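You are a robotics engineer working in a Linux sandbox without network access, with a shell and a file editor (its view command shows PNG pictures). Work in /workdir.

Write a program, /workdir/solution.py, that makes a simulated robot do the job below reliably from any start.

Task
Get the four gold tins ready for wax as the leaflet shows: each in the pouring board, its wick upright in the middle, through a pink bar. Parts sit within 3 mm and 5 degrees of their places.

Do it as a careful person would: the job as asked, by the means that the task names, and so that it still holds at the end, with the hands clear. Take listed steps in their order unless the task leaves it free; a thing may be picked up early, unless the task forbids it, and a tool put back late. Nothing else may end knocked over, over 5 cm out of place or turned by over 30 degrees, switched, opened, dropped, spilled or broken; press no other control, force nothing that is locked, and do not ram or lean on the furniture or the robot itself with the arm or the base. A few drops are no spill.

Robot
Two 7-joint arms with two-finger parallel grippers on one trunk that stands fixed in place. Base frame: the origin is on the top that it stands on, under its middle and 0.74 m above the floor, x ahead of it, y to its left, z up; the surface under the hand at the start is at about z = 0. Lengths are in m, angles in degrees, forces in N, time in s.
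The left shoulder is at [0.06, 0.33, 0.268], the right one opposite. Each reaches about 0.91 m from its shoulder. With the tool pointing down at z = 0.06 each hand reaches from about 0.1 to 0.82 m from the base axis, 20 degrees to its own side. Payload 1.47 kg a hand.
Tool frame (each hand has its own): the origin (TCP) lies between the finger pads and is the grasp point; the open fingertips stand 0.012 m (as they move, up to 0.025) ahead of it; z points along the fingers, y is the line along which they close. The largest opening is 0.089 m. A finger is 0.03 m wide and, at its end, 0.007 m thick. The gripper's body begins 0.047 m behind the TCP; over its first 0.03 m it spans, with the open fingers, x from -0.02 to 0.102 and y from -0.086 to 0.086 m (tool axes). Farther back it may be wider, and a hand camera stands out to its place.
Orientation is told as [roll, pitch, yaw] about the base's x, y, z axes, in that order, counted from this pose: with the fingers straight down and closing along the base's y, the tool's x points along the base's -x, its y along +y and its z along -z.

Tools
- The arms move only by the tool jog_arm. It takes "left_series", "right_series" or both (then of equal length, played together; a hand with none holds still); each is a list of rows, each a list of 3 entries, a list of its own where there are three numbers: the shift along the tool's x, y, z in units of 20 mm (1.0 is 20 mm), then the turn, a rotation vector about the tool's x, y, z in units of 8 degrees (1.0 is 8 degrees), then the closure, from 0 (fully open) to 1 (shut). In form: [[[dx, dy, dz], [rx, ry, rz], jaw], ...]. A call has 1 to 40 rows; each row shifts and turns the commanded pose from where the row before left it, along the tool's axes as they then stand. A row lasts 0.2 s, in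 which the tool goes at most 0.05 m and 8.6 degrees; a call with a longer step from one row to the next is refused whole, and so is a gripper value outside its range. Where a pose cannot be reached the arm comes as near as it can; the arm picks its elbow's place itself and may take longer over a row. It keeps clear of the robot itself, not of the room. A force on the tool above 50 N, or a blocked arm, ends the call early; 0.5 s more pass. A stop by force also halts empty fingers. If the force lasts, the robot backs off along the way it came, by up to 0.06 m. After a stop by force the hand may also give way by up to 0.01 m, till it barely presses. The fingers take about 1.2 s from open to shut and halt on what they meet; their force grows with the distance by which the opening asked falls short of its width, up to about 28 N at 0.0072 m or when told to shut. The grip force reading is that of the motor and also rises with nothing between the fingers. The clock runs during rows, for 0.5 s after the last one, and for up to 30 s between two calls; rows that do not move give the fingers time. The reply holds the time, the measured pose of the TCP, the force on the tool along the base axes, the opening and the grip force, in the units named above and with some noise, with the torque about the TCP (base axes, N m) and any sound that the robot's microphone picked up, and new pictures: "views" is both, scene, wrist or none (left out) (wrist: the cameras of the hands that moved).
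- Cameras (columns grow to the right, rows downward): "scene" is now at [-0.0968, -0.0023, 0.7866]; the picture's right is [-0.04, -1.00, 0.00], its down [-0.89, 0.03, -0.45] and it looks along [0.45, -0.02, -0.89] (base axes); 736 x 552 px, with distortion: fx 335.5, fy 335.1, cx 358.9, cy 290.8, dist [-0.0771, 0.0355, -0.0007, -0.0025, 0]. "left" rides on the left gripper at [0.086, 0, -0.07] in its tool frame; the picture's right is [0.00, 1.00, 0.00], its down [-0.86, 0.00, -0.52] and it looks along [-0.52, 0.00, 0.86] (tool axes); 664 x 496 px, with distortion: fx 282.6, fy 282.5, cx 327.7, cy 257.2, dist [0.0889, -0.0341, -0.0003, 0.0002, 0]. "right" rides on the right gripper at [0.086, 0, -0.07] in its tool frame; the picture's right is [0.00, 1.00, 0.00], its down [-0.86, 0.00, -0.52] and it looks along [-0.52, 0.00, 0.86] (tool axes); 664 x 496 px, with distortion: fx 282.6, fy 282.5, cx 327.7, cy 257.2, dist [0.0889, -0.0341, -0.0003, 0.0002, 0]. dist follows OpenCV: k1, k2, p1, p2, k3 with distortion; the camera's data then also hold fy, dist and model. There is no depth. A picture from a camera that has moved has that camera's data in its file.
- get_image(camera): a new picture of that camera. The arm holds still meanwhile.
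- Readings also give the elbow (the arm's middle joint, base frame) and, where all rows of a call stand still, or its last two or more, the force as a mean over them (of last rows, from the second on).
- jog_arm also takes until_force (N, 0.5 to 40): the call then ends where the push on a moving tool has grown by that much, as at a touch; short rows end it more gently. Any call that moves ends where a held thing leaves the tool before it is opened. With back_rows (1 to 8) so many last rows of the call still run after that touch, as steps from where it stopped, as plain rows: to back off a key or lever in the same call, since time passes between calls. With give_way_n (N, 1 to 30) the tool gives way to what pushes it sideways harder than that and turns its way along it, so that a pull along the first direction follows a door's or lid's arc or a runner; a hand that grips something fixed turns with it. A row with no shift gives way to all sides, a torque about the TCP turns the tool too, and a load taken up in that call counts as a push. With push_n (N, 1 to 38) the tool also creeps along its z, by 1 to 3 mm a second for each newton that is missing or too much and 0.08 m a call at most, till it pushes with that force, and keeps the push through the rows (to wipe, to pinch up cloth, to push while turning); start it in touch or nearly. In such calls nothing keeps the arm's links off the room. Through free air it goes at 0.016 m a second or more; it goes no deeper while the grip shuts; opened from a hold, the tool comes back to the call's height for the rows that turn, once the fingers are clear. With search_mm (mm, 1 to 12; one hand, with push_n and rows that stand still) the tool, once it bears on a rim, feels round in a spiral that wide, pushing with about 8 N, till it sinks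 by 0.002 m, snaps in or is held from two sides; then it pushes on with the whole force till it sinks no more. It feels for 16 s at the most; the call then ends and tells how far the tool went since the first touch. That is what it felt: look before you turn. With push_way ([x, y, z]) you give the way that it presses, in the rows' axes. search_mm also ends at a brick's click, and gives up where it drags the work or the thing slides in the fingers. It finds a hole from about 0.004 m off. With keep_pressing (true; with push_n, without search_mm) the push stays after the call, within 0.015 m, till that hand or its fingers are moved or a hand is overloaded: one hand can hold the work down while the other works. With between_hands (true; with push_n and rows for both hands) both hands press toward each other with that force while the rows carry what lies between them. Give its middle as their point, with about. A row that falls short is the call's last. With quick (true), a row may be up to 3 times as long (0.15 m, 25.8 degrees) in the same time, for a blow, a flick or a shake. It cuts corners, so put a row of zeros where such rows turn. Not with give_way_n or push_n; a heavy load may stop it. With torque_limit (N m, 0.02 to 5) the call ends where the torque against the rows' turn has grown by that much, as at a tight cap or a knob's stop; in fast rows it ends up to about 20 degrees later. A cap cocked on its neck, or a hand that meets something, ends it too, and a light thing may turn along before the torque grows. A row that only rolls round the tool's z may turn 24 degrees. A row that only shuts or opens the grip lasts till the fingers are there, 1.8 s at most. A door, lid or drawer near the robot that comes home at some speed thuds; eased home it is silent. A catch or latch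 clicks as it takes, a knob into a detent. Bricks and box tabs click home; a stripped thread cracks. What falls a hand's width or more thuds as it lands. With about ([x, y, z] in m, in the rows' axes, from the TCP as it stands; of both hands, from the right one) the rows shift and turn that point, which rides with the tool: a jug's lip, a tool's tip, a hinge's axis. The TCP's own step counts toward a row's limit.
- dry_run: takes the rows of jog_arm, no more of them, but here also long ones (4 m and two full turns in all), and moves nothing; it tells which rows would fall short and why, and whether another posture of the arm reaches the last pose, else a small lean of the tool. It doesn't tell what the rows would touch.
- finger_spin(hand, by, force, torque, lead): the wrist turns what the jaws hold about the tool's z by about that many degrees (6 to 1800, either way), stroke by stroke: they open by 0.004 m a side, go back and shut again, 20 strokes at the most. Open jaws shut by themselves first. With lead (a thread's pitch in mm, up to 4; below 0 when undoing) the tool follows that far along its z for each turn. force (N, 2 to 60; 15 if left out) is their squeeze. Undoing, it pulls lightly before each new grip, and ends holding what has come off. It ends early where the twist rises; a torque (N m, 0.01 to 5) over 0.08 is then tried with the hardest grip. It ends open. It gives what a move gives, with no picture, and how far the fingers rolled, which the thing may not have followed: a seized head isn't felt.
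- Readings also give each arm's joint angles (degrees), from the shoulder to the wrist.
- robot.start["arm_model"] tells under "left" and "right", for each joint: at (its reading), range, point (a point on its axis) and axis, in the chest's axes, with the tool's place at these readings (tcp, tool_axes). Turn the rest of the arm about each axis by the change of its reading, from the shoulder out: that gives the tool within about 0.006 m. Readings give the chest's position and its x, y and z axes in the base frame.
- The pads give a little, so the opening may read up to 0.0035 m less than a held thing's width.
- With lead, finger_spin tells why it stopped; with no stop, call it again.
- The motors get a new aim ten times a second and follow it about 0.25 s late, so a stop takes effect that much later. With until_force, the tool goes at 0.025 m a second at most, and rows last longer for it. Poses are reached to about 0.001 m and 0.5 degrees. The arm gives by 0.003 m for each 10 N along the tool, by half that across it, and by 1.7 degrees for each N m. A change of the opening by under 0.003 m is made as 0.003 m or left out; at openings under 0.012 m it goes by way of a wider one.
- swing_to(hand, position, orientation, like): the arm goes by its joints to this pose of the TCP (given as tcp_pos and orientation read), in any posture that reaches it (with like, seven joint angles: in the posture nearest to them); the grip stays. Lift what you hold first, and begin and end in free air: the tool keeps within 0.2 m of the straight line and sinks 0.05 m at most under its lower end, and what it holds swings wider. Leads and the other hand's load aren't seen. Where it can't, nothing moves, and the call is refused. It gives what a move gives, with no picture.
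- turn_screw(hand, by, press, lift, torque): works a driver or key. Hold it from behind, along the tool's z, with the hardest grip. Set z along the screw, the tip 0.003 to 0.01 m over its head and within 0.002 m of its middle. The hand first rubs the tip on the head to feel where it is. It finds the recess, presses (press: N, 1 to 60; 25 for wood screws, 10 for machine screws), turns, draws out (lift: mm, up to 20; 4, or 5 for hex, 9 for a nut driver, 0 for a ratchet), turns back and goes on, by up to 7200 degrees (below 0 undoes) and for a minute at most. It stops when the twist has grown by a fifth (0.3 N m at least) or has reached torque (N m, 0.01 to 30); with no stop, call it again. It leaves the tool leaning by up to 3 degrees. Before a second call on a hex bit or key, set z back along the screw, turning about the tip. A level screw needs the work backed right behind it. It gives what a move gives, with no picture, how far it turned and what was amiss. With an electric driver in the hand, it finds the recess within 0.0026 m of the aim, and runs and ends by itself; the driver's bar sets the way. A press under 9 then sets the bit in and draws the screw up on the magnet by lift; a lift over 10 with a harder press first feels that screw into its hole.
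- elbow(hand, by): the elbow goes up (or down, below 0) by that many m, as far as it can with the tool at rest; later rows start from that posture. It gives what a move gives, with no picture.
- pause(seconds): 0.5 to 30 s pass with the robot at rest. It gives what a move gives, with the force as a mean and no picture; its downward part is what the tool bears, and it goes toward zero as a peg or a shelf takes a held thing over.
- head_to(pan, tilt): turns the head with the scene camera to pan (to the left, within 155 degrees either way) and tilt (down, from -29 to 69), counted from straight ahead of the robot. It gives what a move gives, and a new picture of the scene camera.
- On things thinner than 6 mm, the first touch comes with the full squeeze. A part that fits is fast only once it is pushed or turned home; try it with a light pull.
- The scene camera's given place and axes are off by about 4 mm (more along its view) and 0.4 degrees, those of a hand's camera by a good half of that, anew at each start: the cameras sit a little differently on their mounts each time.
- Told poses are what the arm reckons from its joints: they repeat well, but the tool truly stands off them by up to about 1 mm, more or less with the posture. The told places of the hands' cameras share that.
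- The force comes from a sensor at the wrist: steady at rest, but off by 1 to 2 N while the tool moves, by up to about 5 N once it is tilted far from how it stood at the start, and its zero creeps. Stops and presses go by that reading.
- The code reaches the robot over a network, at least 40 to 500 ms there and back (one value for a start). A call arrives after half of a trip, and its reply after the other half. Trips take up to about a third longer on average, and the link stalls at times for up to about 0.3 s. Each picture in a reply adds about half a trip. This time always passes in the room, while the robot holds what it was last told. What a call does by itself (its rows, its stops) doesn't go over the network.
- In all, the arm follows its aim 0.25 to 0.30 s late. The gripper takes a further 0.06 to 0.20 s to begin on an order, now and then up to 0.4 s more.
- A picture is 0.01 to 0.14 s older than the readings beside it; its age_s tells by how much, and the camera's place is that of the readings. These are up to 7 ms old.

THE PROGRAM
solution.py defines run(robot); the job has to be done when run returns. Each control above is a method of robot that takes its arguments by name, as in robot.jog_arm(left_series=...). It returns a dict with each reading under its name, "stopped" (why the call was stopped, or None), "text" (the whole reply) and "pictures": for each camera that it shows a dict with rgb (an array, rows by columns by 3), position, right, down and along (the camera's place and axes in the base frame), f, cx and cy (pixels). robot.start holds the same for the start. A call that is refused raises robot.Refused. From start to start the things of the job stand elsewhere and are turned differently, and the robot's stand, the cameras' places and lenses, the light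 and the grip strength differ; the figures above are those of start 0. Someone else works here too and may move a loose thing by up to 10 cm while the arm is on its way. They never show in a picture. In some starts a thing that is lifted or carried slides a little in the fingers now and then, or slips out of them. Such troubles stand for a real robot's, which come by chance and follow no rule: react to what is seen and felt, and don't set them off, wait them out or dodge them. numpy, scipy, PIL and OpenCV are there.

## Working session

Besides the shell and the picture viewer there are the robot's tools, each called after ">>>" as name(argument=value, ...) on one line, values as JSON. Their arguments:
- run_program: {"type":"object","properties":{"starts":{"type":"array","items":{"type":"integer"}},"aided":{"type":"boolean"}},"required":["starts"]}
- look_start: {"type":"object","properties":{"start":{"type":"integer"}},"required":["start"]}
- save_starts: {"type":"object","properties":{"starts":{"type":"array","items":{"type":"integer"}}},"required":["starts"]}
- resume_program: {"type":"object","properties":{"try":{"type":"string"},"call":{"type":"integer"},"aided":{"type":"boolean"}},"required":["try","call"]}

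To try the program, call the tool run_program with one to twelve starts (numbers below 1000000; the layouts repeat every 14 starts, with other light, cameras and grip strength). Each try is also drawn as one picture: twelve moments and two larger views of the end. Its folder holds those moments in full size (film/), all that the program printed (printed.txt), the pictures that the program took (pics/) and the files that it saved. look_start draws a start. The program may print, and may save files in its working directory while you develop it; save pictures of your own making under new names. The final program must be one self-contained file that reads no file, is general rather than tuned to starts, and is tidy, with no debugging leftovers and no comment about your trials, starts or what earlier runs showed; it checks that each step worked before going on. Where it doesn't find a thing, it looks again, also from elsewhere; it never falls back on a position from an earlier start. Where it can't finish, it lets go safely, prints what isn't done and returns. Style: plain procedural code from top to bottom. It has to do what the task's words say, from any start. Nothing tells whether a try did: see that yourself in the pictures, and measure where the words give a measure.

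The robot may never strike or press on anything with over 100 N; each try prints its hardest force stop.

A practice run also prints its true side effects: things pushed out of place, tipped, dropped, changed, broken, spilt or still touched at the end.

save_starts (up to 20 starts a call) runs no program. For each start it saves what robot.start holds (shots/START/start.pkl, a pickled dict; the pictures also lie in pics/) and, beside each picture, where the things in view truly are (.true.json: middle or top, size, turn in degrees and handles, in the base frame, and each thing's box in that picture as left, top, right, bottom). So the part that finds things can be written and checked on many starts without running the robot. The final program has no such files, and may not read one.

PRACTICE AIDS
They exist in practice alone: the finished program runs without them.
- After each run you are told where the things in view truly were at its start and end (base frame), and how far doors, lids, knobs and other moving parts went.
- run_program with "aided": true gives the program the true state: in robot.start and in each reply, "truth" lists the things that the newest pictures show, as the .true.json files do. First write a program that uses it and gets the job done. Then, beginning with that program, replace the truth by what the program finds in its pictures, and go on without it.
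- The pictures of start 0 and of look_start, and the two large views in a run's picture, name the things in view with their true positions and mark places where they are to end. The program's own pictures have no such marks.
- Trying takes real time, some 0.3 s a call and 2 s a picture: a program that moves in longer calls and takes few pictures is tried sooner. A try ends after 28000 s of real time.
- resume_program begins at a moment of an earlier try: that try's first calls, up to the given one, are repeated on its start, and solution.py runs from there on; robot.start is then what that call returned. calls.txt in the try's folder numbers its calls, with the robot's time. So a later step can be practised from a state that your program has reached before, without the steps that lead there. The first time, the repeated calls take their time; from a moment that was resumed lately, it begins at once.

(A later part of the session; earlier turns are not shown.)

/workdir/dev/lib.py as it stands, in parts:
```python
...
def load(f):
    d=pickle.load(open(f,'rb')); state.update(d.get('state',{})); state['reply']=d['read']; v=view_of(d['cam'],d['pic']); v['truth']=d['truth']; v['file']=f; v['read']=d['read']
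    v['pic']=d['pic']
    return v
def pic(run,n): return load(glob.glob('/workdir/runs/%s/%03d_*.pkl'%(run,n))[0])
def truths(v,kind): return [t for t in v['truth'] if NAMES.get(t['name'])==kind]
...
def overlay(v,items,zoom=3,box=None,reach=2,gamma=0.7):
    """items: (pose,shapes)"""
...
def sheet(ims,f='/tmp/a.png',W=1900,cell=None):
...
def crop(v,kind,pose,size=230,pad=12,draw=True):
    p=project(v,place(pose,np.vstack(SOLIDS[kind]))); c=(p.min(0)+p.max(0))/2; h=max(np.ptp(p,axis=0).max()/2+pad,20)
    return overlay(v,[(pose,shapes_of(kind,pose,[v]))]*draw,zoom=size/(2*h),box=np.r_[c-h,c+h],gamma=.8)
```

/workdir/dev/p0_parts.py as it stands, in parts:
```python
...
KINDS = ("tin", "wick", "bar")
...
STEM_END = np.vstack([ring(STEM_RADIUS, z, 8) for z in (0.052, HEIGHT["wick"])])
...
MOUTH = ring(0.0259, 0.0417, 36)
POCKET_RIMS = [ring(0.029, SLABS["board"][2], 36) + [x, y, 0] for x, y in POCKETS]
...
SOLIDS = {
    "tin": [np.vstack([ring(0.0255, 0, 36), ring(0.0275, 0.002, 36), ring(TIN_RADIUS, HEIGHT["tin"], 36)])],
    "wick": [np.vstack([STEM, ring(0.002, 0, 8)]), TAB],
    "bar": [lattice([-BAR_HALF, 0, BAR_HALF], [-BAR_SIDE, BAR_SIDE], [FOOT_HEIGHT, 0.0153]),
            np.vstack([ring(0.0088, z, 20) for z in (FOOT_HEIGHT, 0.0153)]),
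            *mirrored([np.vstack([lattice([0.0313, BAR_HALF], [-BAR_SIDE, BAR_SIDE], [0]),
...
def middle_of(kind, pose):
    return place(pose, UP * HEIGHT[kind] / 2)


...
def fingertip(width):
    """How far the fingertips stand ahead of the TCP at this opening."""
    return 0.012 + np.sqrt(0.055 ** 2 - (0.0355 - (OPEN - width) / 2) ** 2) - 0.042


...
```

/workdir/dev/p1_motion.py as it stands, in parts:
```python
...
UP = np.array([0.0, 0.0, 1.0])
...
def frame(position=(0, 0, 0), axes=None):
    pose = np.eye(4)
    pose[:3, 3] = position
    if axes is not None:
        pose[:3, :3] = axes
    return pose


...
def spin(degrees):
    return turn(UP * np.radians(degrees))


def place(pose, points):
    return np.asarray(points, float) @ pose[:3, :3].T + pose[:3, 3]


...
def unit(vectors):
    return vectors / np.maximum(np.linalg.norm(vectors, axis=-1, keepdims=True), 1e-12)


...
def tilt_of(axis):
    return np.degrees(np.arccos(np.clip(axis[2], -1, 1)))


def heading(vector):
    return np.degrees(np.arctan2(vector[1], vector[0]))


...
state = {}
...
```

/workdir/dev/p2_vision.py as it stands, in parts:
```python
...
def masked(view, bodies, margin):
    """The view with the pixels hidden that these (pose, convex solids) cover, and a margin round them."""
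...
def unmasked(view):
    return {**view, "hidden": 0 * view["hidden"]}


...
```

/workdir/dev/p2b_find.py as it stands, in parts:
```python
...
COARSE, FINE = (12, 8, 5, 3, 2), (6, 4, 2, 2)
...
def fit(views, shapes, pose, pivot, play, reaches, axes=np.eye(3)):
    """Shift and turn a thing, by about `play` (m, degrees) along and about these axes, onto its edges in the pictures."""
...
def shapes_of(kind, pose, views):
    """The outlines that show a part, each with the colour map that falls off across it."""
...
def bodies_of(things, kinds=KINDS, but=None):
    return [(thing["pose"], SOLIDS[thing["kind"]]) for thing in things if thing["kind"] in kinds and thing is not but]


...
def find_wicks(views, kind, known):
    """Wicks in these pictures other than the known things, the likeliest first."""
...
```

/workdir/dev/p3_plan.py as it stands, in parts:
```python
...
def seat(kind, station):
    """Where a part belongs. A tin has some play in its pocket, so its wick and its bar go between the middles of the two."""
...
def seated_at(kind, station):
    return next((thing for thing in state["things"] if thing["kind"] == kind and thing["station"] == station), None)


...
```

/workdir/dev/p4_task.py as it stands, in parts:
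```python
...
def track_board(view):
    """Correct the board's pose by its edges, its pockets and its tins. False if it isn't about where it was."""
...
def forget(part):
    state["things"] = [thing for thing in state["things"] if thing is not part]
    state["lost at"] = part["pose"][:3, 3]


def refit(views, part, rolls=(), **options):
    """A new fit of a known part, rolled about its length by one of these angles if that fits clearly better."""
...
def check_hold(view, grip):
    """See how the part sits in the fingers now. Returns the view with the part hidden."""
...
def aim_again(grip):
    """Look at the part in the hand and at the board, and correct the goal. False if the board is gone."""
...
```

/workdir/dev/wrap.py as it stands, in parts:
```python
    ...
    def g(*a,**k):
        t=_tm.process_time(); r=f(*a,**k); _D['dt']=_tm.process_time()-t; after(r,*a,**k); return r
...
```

View /tmp/a.png

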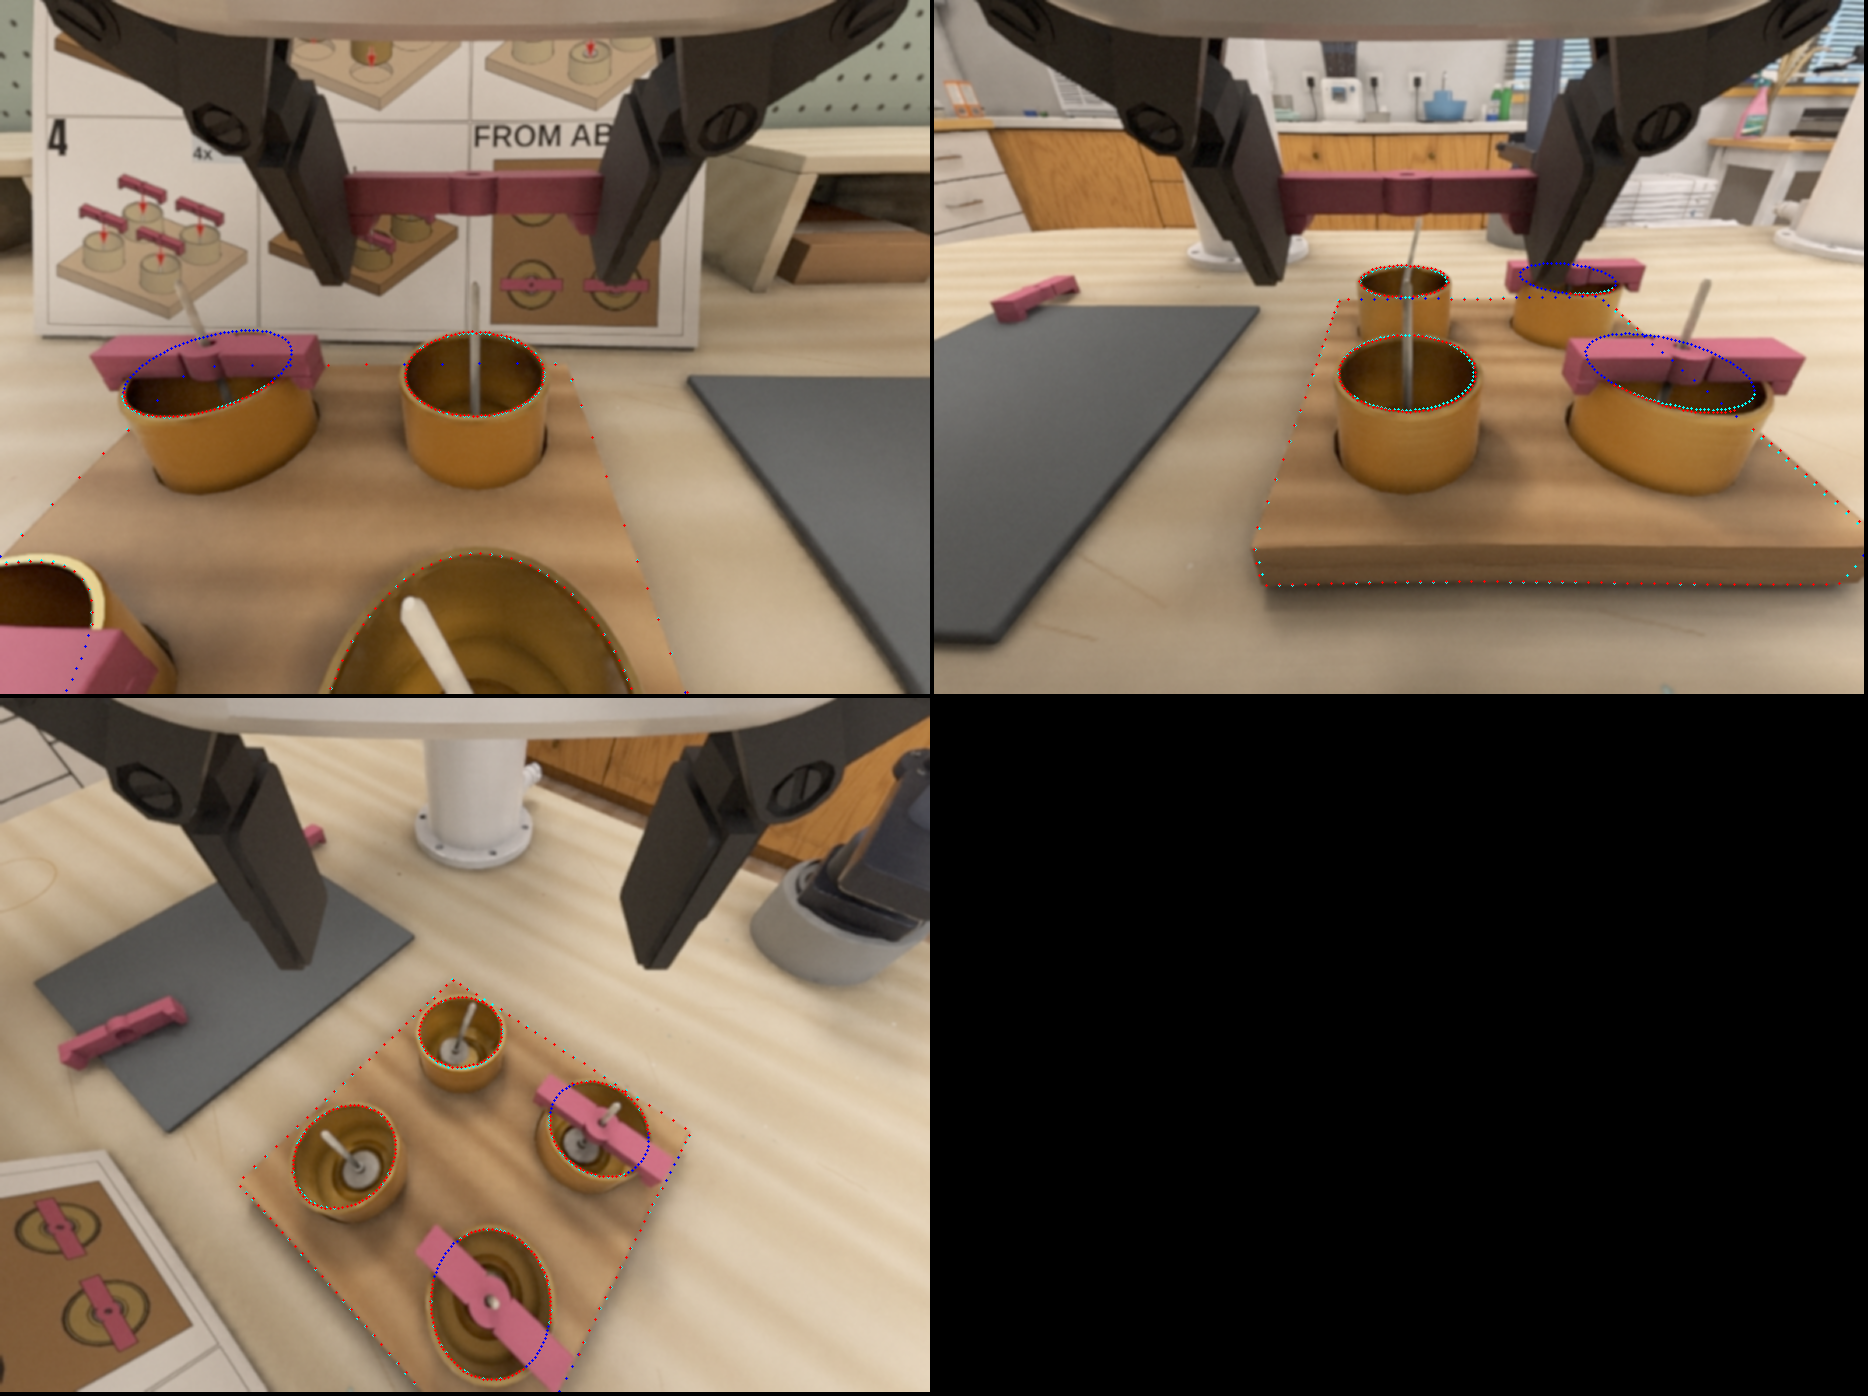

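```bash
cd /workdir/dev; cat > /tmp/t4.py <<'E'
exec(open('/workdir/dev/lib.py').read())
v=pic('017_start46',80); g=state['grip']; v=check_hold(v,g); board=state['slabs']['board']; print(board[:3,3], truths(v,'board'))
tins=[seated_at("tin",s) for s in range(4)]
rims=[place(np.linalg.inv(board)@t["pose"],MOUTH) for t in tins]
print([ (place(t['pose'],UP*.021)*1000) for t in tins],[t['centre'] for t in truths(v,'tin')])
print(v['pose'][:3,3], v['pic']['position'], v['pic'].get('age_s'))
sheet([overlay(masked(v,bodies_of(state["things"],["bar"]),1),[(board,[("dark",rims),("warm",SOLIDS["board"])])],zoom=4,box=[200,150,664,460],reach=8)])
E
python /tmp/t4.py
```

```text
[ 0.34 -0.11 -0.  ] [{'name': 'pouring board', 'centre': [0.335, -0.106, 0.011], 'size': [0.19, 0.19, 0.022], 'yaw': -89.0, 'tilt': 0, 'foot_top_z': [0.0, 0.022]}]
[array([383.12, -56.47,  34.15]), array([286.88, -58.29,  33.91]), array([ 382.79, -152.46,   33.59]), array([ 288.03, -154.03,   33.41])] [[0.286, -0.058, 0.033], [0.383, -0.056, 0.033], [0.288, -0.154, 0.033], [0.383, -0.152, 0.033]]
[ 0.51 -0.15  0.14] [ 0.51 -0.15  0.13] 0.037
```

View /tmp/a.png

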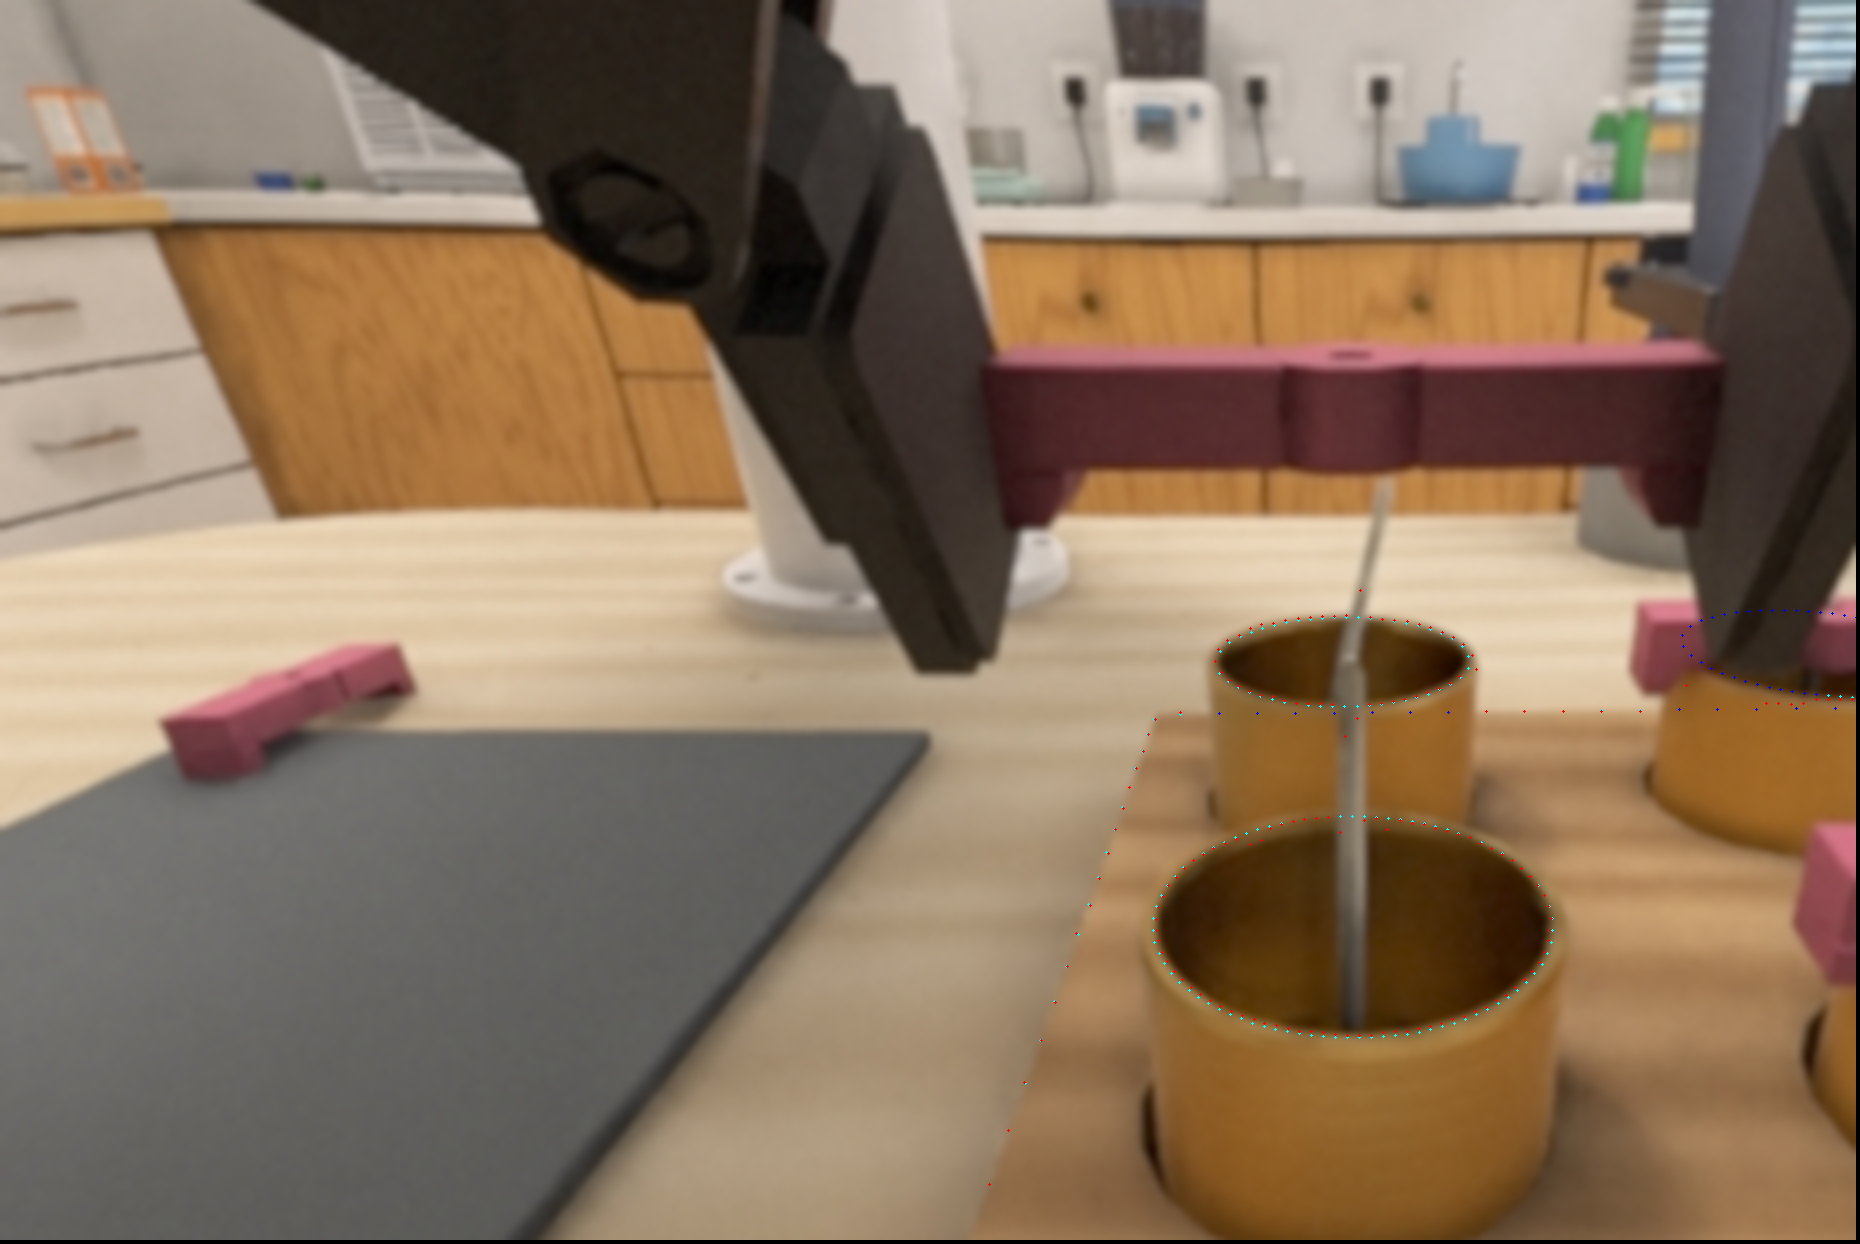

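```bash
cd /workdir/dev; cat > /tmp/t5.py <<'E'
exec(open('/workdir/dev/lib.py').read())
np.set_printoptions(precision=2)
def variant(view,zb,zp,reaches):
    board = state["slabs"]["board"]
    tins = [seated_at("tin", station) for station in range(4)]
    rims = [rim if tin is None else place(np.linalg.inv(board) @ tin["pose"], MOUTH) for rim, tin in zip(POCKET_RIMS, tins)]
    level = frame(board[:3, 3] * [1, 1, 0], spin(heading(board[:3, 0])))
    S=SOLIDS['board'][0].copy(); S[:,2]=np.maximum(S[:,2],zb)
    return fit([masked(view, bodies_of(state["things"], ["bar"]), 1)], [("dark", rims), ("warm", [S])], level, level[:3, 3], [0.005, 0.005, zp, 0.2, 0.2, 2], reaches)
V=[(0,.001,COARSE),(0,.001,FINE),(0,.0004,COARSE),(.002,.001,COARSE),(.002,.0004,COARSE),(.001,.0005,COARSE),(0,.0002,COARSE)]
R=[]
fs=[f for p in ('015','016','017') for f in sorted(glob.glob('/workdir/runs/%s_*/*aim_again.pkl'%p))]
for f in fs:
    v=load(f); g=state['grip']
    if g['station'] is None: continue
    v=check_hold(v,g); t=truths(v,'board')
    if not t: continue
    s=seat(g['kind'],g['station'])[:3,3]; los=v['pose'][:3,3]-s; el=90-tilt_of(unit(los)); h=unit(los[:2])
    row=[el,KINDS.index(g['kind'])]
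    for a in V:
        r=variant(v,*a); e=(r['pose'][:2,3]-t[0]['centre'][:2])*1000; row+=[e@h,np.cross(np.r_[h,0],np.r_[e,0])[2],r['matches'][0]]
    R.append(row)
R=np.array(R); pickle.dump((R,fs),open('/tmp/t5.pkl','wb'))
for lo,hi in ((0,42),(42,50),(50,58),(58,90)):
    m=(R[:,0]>=lo)&(R[:,0]<hi); print('elev',lo,hi,m.sum())
    for i,a in enumerate(V):
        E=R[m,2+3*i:5+3*i]
        if m.any(): print('   ',a[:2],len(a[2]),'mean',E.mean(0),'sd',E.std(0),'max %.1f'%np.hypot(E[:,0],E[:,1]).max())
E
time python /tmp/t5.py
```

```text
elev 0 42 6
    (0, 0.001) 5 mean [-2.08 -0.02  0.73] sd [2.12 0.56 0.11] max 4.5
    (0, 0.001) 4 mean [-1.55  0.1   0.8 ] sd [1.81 0.52 0.1 ] max 4.1
    (0, 0.0004) 5 mean [-1.07  0.08  0.77] sd [1.04 0.4  0.1 ] max 2.4
    (0.002, 0.001) 5 mean [-1.32  0.17  0.8 ] sd [1.33 0.43 0.06] max 2.9
    (0.002, 0.0004) 5 mean [-0.87  0.19  0.77] sd [0.81 0.33 0.08] max 1.7
    (0.001, 0.0005) 5 mean [-1.31  0.13  0.75] sd [1.31 0.37 0.1 ] max 2.8
    (0, 0.0002) 5 mean [-0.17  0.19  0.82] sd [0.33 0.33 0.06] max 0.9
elev 42 50 11
    (0, 0.001) 5 mean [0.27 0.32 0.91] sd [0.73 0.42 0.06] max 1.2
    (0, 0.001) 4 mean [0.29 0.32 0.91] sd [0.72 0.42 0.06] max 1.2
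    (0, 0.0004) 5 mean [0.4 0.3 0.9] sd [0.66 0.43 0.06] max 1.2
    (0.002, 0.001) 5 mean [0.23 0.31 0.91] sd [0.71 0.4  0.06] max 1.3
    (0.002, 0.0004) 5 mean [0.34 0.3  0.91] sd [0.65 0.41 0.06] max 1.3
    (0.001, 0.0005) 5 mean [0.33 0.31 0.91] sd [0.69 0.42 0.06] max 1.2
    (0, 0.0002) 5 mean [0.53 0.29 0.89] sd [0.6  0.45 0.06] max 1.3
elev 50 58 33
    (0, 0.001) 5 mean [0.02 0.14 0.92] sd [0.48 0.49 0.03] max 1.3
    (0, 0.001) 4 mean [0.02 0.14 0.93] sd [0.48 0.49 0.03] max 1.3
    (0, 0.0004) 5 mean [0.07 0.11 0.92] sd [0.49 0.48 0.03] max 1.4
    (0.002, 0.001) 5 mean [0.02 0.14 0.92] sd [0.49 0.49 0.03] max 1.3
    (0.002, 0.0004) 5 mean [0.06 0.12 0.92] sd [0.49 0.48 0.03] max 1.4
    (0.001, 0.0005) 5 mean [0.05 0.13 0.92] sd [0.49 0.48 0.03] max 1.4
    (0, 0.0002) 5 mean [0.16 0.1  0.89] sd [0.49 0.47 0.05] max 1.5
elev 58 90 123
    (0, 0.001) 5 mean [0.15 0.17 0.92] sd [0.59 0.53 0.04] max 1.8
    (0, 0.001) 4 mean [0.15 0.17 0.92] sd [0.58 0.53 0.04] max 1.8
    (0, 0.0004) 5 mean [0.2  0.17 0.92] sd [0.57 0.54 0.04] max 2.0
    (0.002, 0.001) 5 mean [0.15 0.17 0.92] sd [0.59 0.53 0.04] max 1.8
    (0.002, 0.0004) 5 mean [0.19 0.17 0.92] sd [0.57 0.54 0.04] max 1.9
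    (0.001, 0.0005) 5 mean [0.18 0.17 0.92] sd [0.58 0.53 0.04] max 1.9
    (0, 0.0002) 5 mean [0.26 0.16 0.9 ] sd [0.56 0.56 0.05] max 2.3
real	0m31.090s
user	0m31.065s
sys	0m0.172s
```

```bash
cd /workdir/dev; cat > /tmp/t6.py <<'E'
exec(open('/workdir/dev/lib.py').read())
R=[]
fs=[f for p in ('014','015','016','017') for k in ('inspect','review') for f in sorted(glob.glob('/workdir/runs/%s_*/*%s.pkl'%(p,k)))]
for f in fs:
    d=pickle.load(open(f,'rb')); st=d['state']
    if d['cam']!='right' or 'start48' in f and int(f.split('/')[-1][:3])>60: continue
    v=load(f)
    if not track_board(v): continue
    for s in range(4):
        p=seat('wick',s); c=place(p,UP*.0365)
        w=[t for t in truths(v,'wick') if np.linalg.norm(np.subtract(t['centre'],c))<.012]
        b=[t for t in truths(v,'bar') if np.linalg.norm(np.subtract(t['centre'],c))<.03]
        if not w or b: continue
        new=[t for t in state['things'] if t['kind']=='wick' and np.linalg.norm(t['pose'][:3,3]-p[:3,3])<.01]
        if not new or ('inspect' in f and new[0] is not state['things'][-1]): continue
        r=refit([v],new[0],play=[0.005, 0.005, 0.003, 2.5, 2.5, 6])
        row=[w[0]['tilt'],r['matches'][0],r['seen']]
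        for feat in ('streak','thin'):
            q=fit([v], [(feat, [STEM_END])], p, p[:3, 3], [0.001, 0.001, 0.001, 0, 0, 0], (3, 2, 2)); row+=[q['match'],q['seen'],q['strain']]
        R.append(row)
        if w[0]['tilt']>2: print(f[14:],s,np.array(row))
R=np.array(R); m=R[:,0]<=2; print(m.sum())
for i,n in ((1,'stem'),(3,'streak end'),(6,'thin end'),(4,'seen'),(5,'strain'),(8,'strain thin')): print(n,np.percentile(R[m,i],[0,1,3,10,50,90,99,100]))
print('max',np.percentile(np.maximum(R[m,3],R[m,6]),[0,1,3,10,50]))
E
time python /tmp/t6.py
```

```text
017_start46/053_right_inspect.pkl 3 [12.    0.39  1.    0.3   1.    0.13  0.28  1.    0.08]
017_start46/062_right_review.pkl 3 [12.    0.44  0.87  0.12  1.    0.03  0.41  1.    0.04]
017_start46/073_right_review.pkl 3 [12.    0.51  0.87  0.1   1.    0.04  0.46  1.    0.07]
210
stem [0.33 0.66 0.69 0.73 0.8  0.86 0.9  0.91]
streak end [0.37 0.45 0.62 0.72 0.85 0.94 0.97 0.97]
thin end [0.36 0.44 0.58 0.7  0.83 0.94 0.96 0.97]
seen [1. 1. 1. 1. 1. 1. 1. 1.]
strain [0.01 0.04 0.08 0.15 0.35 0.7  1.11 1.22]
strain thin [0.01 0.03 0.07 0.14 0.34 0.7  1.1  1.21]
max [0.42 0.55 0.65 0.73 0.86]
real	0m17.376s
user	0m17.098s
sys	0m0.344s
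```

```bash
cd /workdir/dev; awk '$1>=328 && $1<=345' /workdir/runs/017_start46/log.txt | cut -c1-170; cat > /tmp/t7.py <<'E'
exec(open('/workdir/dev/lib.py').read())
v=pic('017_start46',52); g=state['grip']; ims=[crop(unmasked(v),'wick',v['tool']@g['held'],600)]; check_hold(v,g); ims+=[crop(unmasked(v),'wick',v['tool']@g['held'],600)]
v=pic('017_start46',53); ims+=[crop(v,'wick',seat('wick',3),600,pad=30)]
sheet(ims)
vs=[pic('017_start46',n) for n in (74,75,76)]
forget(seated_at('wick',3))
for p in find_wicks(vs,'wick',state['things']): print(middle_of('wick',p['pose'])*1000,tilt_of(p['pose'][:3,2]),p['matches'],p['worth'])
print(truths(vs[0],'wick'))
E
python /tmp/t7.py
```

```text
 328   pic 51 right take
 328   refit wick True [0.75 0.96] seen 0.49 strain 0.5 at [353.5, -165.6, 51.4] tilt 53.0 err [0.5, 0.4, -0.6] truetilt 52
 330 take wick True 0.0029 pic 51
 334   pic 52 right aim_again
 334   hold moved [2.4, -0.0, 2.6] [0.  3.9 0.3] at [287.5, -151.7, 109.2] tilt 3.5 err [-0.5, 3.3, -2.8] truetilt 0
 334   board True at [334.6, -106.2, 9.9] tilt 0.2 err [-0.4, -0.2, -1.1] truetilt 0 dyaw -0.1
 339   stop right stopped in row 13 (right hand): the force on the tool changed by as much as was asked; the commanded pose now  [-0.5, -0.3, 4.0] [-0.4, 0.1, 0.9]
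 339 bring wick True [-0.5, -0.3, 1.0] 0.0029
 344   pic 53 right inspect
 344   board True at [335.0, -106.3, 10.4] tilt 0.1 err [0.0, -0.3, -0.6] truetilt 0 dyaw -0.1
 344   refit wick True [0.39 0.63] seen 1.00 strain 0.2 at [287.9, -153.7, 51.8] tilt 0.4 err [0.9, -0.7, -2.2] truetilt 12
 344   in_place wick 3 True [1.0, 0.1, -0.2] tilt 0.3 twist -15.3
 344 inspect wick 3 True known at [287.9, -153.7, 51.8] tilt 0.4 err [0.9, -0.7, -2.2] truetilt 12 pic 53
 344 plan right wick [413.3, -303.5, 7.7] -> 1 cost 0.6 put 0.6 w 0.003/0.022 tilt 0/0 twist 281/281 cpu 0.8
 344 MOVE right wick [413.0, -303.4, 44.2] tilt 0 -> 1 cost 1 w 3 lean 0/0
[{'name': 'waxed wick', 'centre': [0.383, -0.152, 0.053], 'size': [0.02, 0.02, 0.073], 'yaw': -78.0, 'tilt': 0, 'foot_top_z': [0.016, 0.089]}, {'name': 'waxed wick', 'centre': [0.287, -0.153, 0.054], 'size': [0.02, 0.02, 0.073], 'yaw': -9.0, 'tilt': 12, 'foot_top_z': [0.016, 0.092]}, {'name': 'waxed wick', 'centre': [0.383, -0.056, 0.053], 'size': [0.02, 0.02, 0.073], 'yaw': -54.0, 'tilt': 0, 'foot_top_z': [0.016, 0.089]}, {'name': 'waxed wick', 'centre': [0.287, -0.058, 0.053], 'size': [0.02, 0.02, 0.073], 'yaw': -50.0, 'tilt': 1, 'foot_top_z': [0.016, 0.089]}]
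```

View /tmp/a.png

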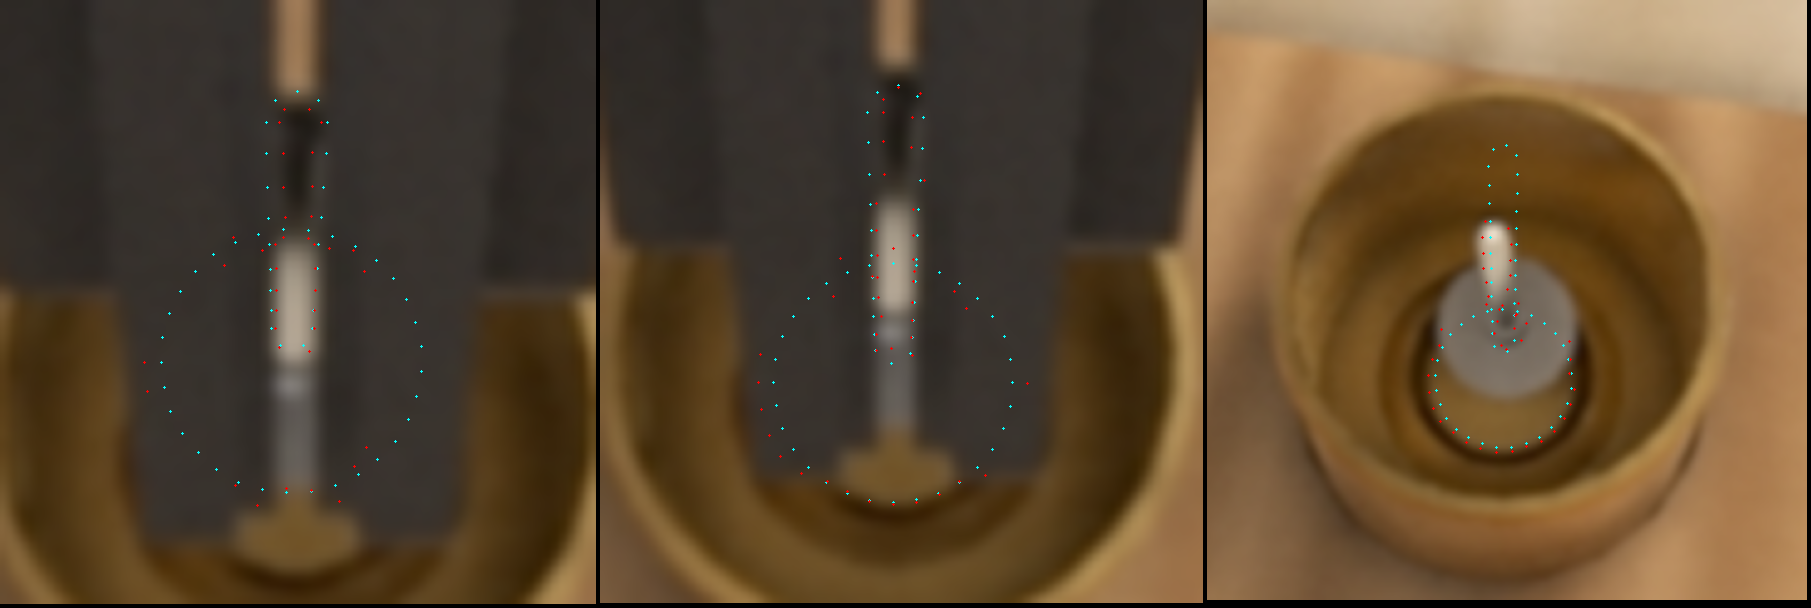

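```bash
cd /workdir/dev; cat > /tmp/t8.py <<'E'
exec(open('/workdir/dev/lib.py').read())
R=[]
for f in [f for p in ('014','015','016','017') for f in sorted(glob.glob('/workdir/runs/%s_*/*right_aim_again.pkl'%p))]:
    if pickle.load(open(f,'rb'))['state']['grip']['kind']!='wick': continue
    v=load(f); g=state['grip']; tool=v['tool']; pose=tool@g['held']; T=truths(v,'wick')
    err=lambda p:min(np.linalg.norm(middle_of('wick',p)-t['centre']) for t in T)*1000
    row=[tilt_of(-tool[:3,2]),err(pose)]
    for w in (unmasked(v),v):
        r=fit([w], shapes_of('wick', pose, [v]), pose, place(tool, UP * (fingertip(g["width"]) - 0.011)),[0.002, 0.0007, 0.003, 1, 4, 3], COARSE, tool[:3, :3])
        row+=[err(r['pose']),r['match'],r['seen']]
    R.append(row)
    if row[0]>12 or max(row[1],row[2],row[5])>2: print(f[14:-20],np.array(row))
R=np.array(R); print(len(R),np.percentile(R,[0,10,50,90,100],axis=0))
E
python /tmp/t8.py; grep -n " 27[0-4]\." /workdir/runs/017_start48/calls.txt | head; head -3 /workdir/runs/017_start48/calls.txt
```

```text
014_start28/041 [20.7   1.93  2.29  0.63  1.    2.11  0.7   0.55]
014_start29/040 [1.22 2.   1.11 0.66 1.   1.78 0.75 0.48]
014_start29/044 [19.    0.63  2.11  0.75  1.    0.87  0.9   0.56]
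014_start30/034 [0.7  1.22 2.06 0.71 1.   1.45 0.73 0.5 ]
014_start30/052 [0.14 1.37 2.16 0.78 1.   1.3  0.87 0.49]
014_start31/041 [1.33 1.14 2.09 0.61 1.   0.66 0.7  0.5 ]
014_start35/048 [20.5   1.96  1.75  0.54  1.    1.54  0.57  0.57]
015_start39/037 [21.    2.28  1.9   0.62  1.    1.77  0.75  0.57]
015_start41/047 [20.4   1.06  1.12  0.56  1.    1.33  0.6   0.56]
016_start42/095 [20.4   1.51  1.38  0.58  1.    1.48  0.69  0.57]
016_start43/042 [19.4   1.39  2.38  0.69  1.    1.49  0.89  0.56]
016_start43/046 [20.2   1.07  1.75  0.71  1.    1.22  0.89  0.55]
016_start43/067 [13.5   0.67  2.07  0.73  1.    0.77  0.91  0.56]
016_start45/047 [0.45 3.61 3.01 0.68 1.   3.12 0.87 0.46]
016_start45/055 [0.45 1.73 2.65 0.75 1.   1.77 0.89 0.47]
017_start46/042 [0.14 1.6  2.04 0.6  1.   1.53 0.74 0.49]
017_start46/052 [31.5   1.78  4.35  0.53  1.    1.78  0.    0.  ]
017_start46/158 [29.4   3.15  3.19  0.68  1.    2.53  0.88  0.59]
017_start47/038 [61.5   1.94  2.39  0.44  1.    2.42  0.74  0.05]
017_start47/049 [10.4   1.43  2.56  0.65  1.    1.15  0.89  0.53]
017_start47/068 [51.1   0.99  0.98  0.53  1.    0.77  0.88  0.32]
017_start48/035 [0.22 0.99 2.01 0.68 1.   1.12 0.8  0.49]
017_start48/216 [57.8   1.73  1.12  0.37  1.    1.62  0.61  0.07]
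81 [[ 0.1   0.19  0.33  0.37  1.    0.17  0.    0.  ]
 [ 0.22  0.52  0.64  0.55  1.    0.44  0.66  0.47]
 [ 0.81  1.02  1.29  0.67  1.    0.92  0.79  0.49]
 [20.4   1.78  2.16  0.76  1.    1.62  0.91  0.55]
 [61.5   3.61  4.35  0.8   1.    3.12  0.94  0.59]]
179:179 272.9 s jog_arm
180:180 272.9 s get_image
1 6.4 s jog_arm
2 9.4 s jog_arm
3 9.4 s get_image
```

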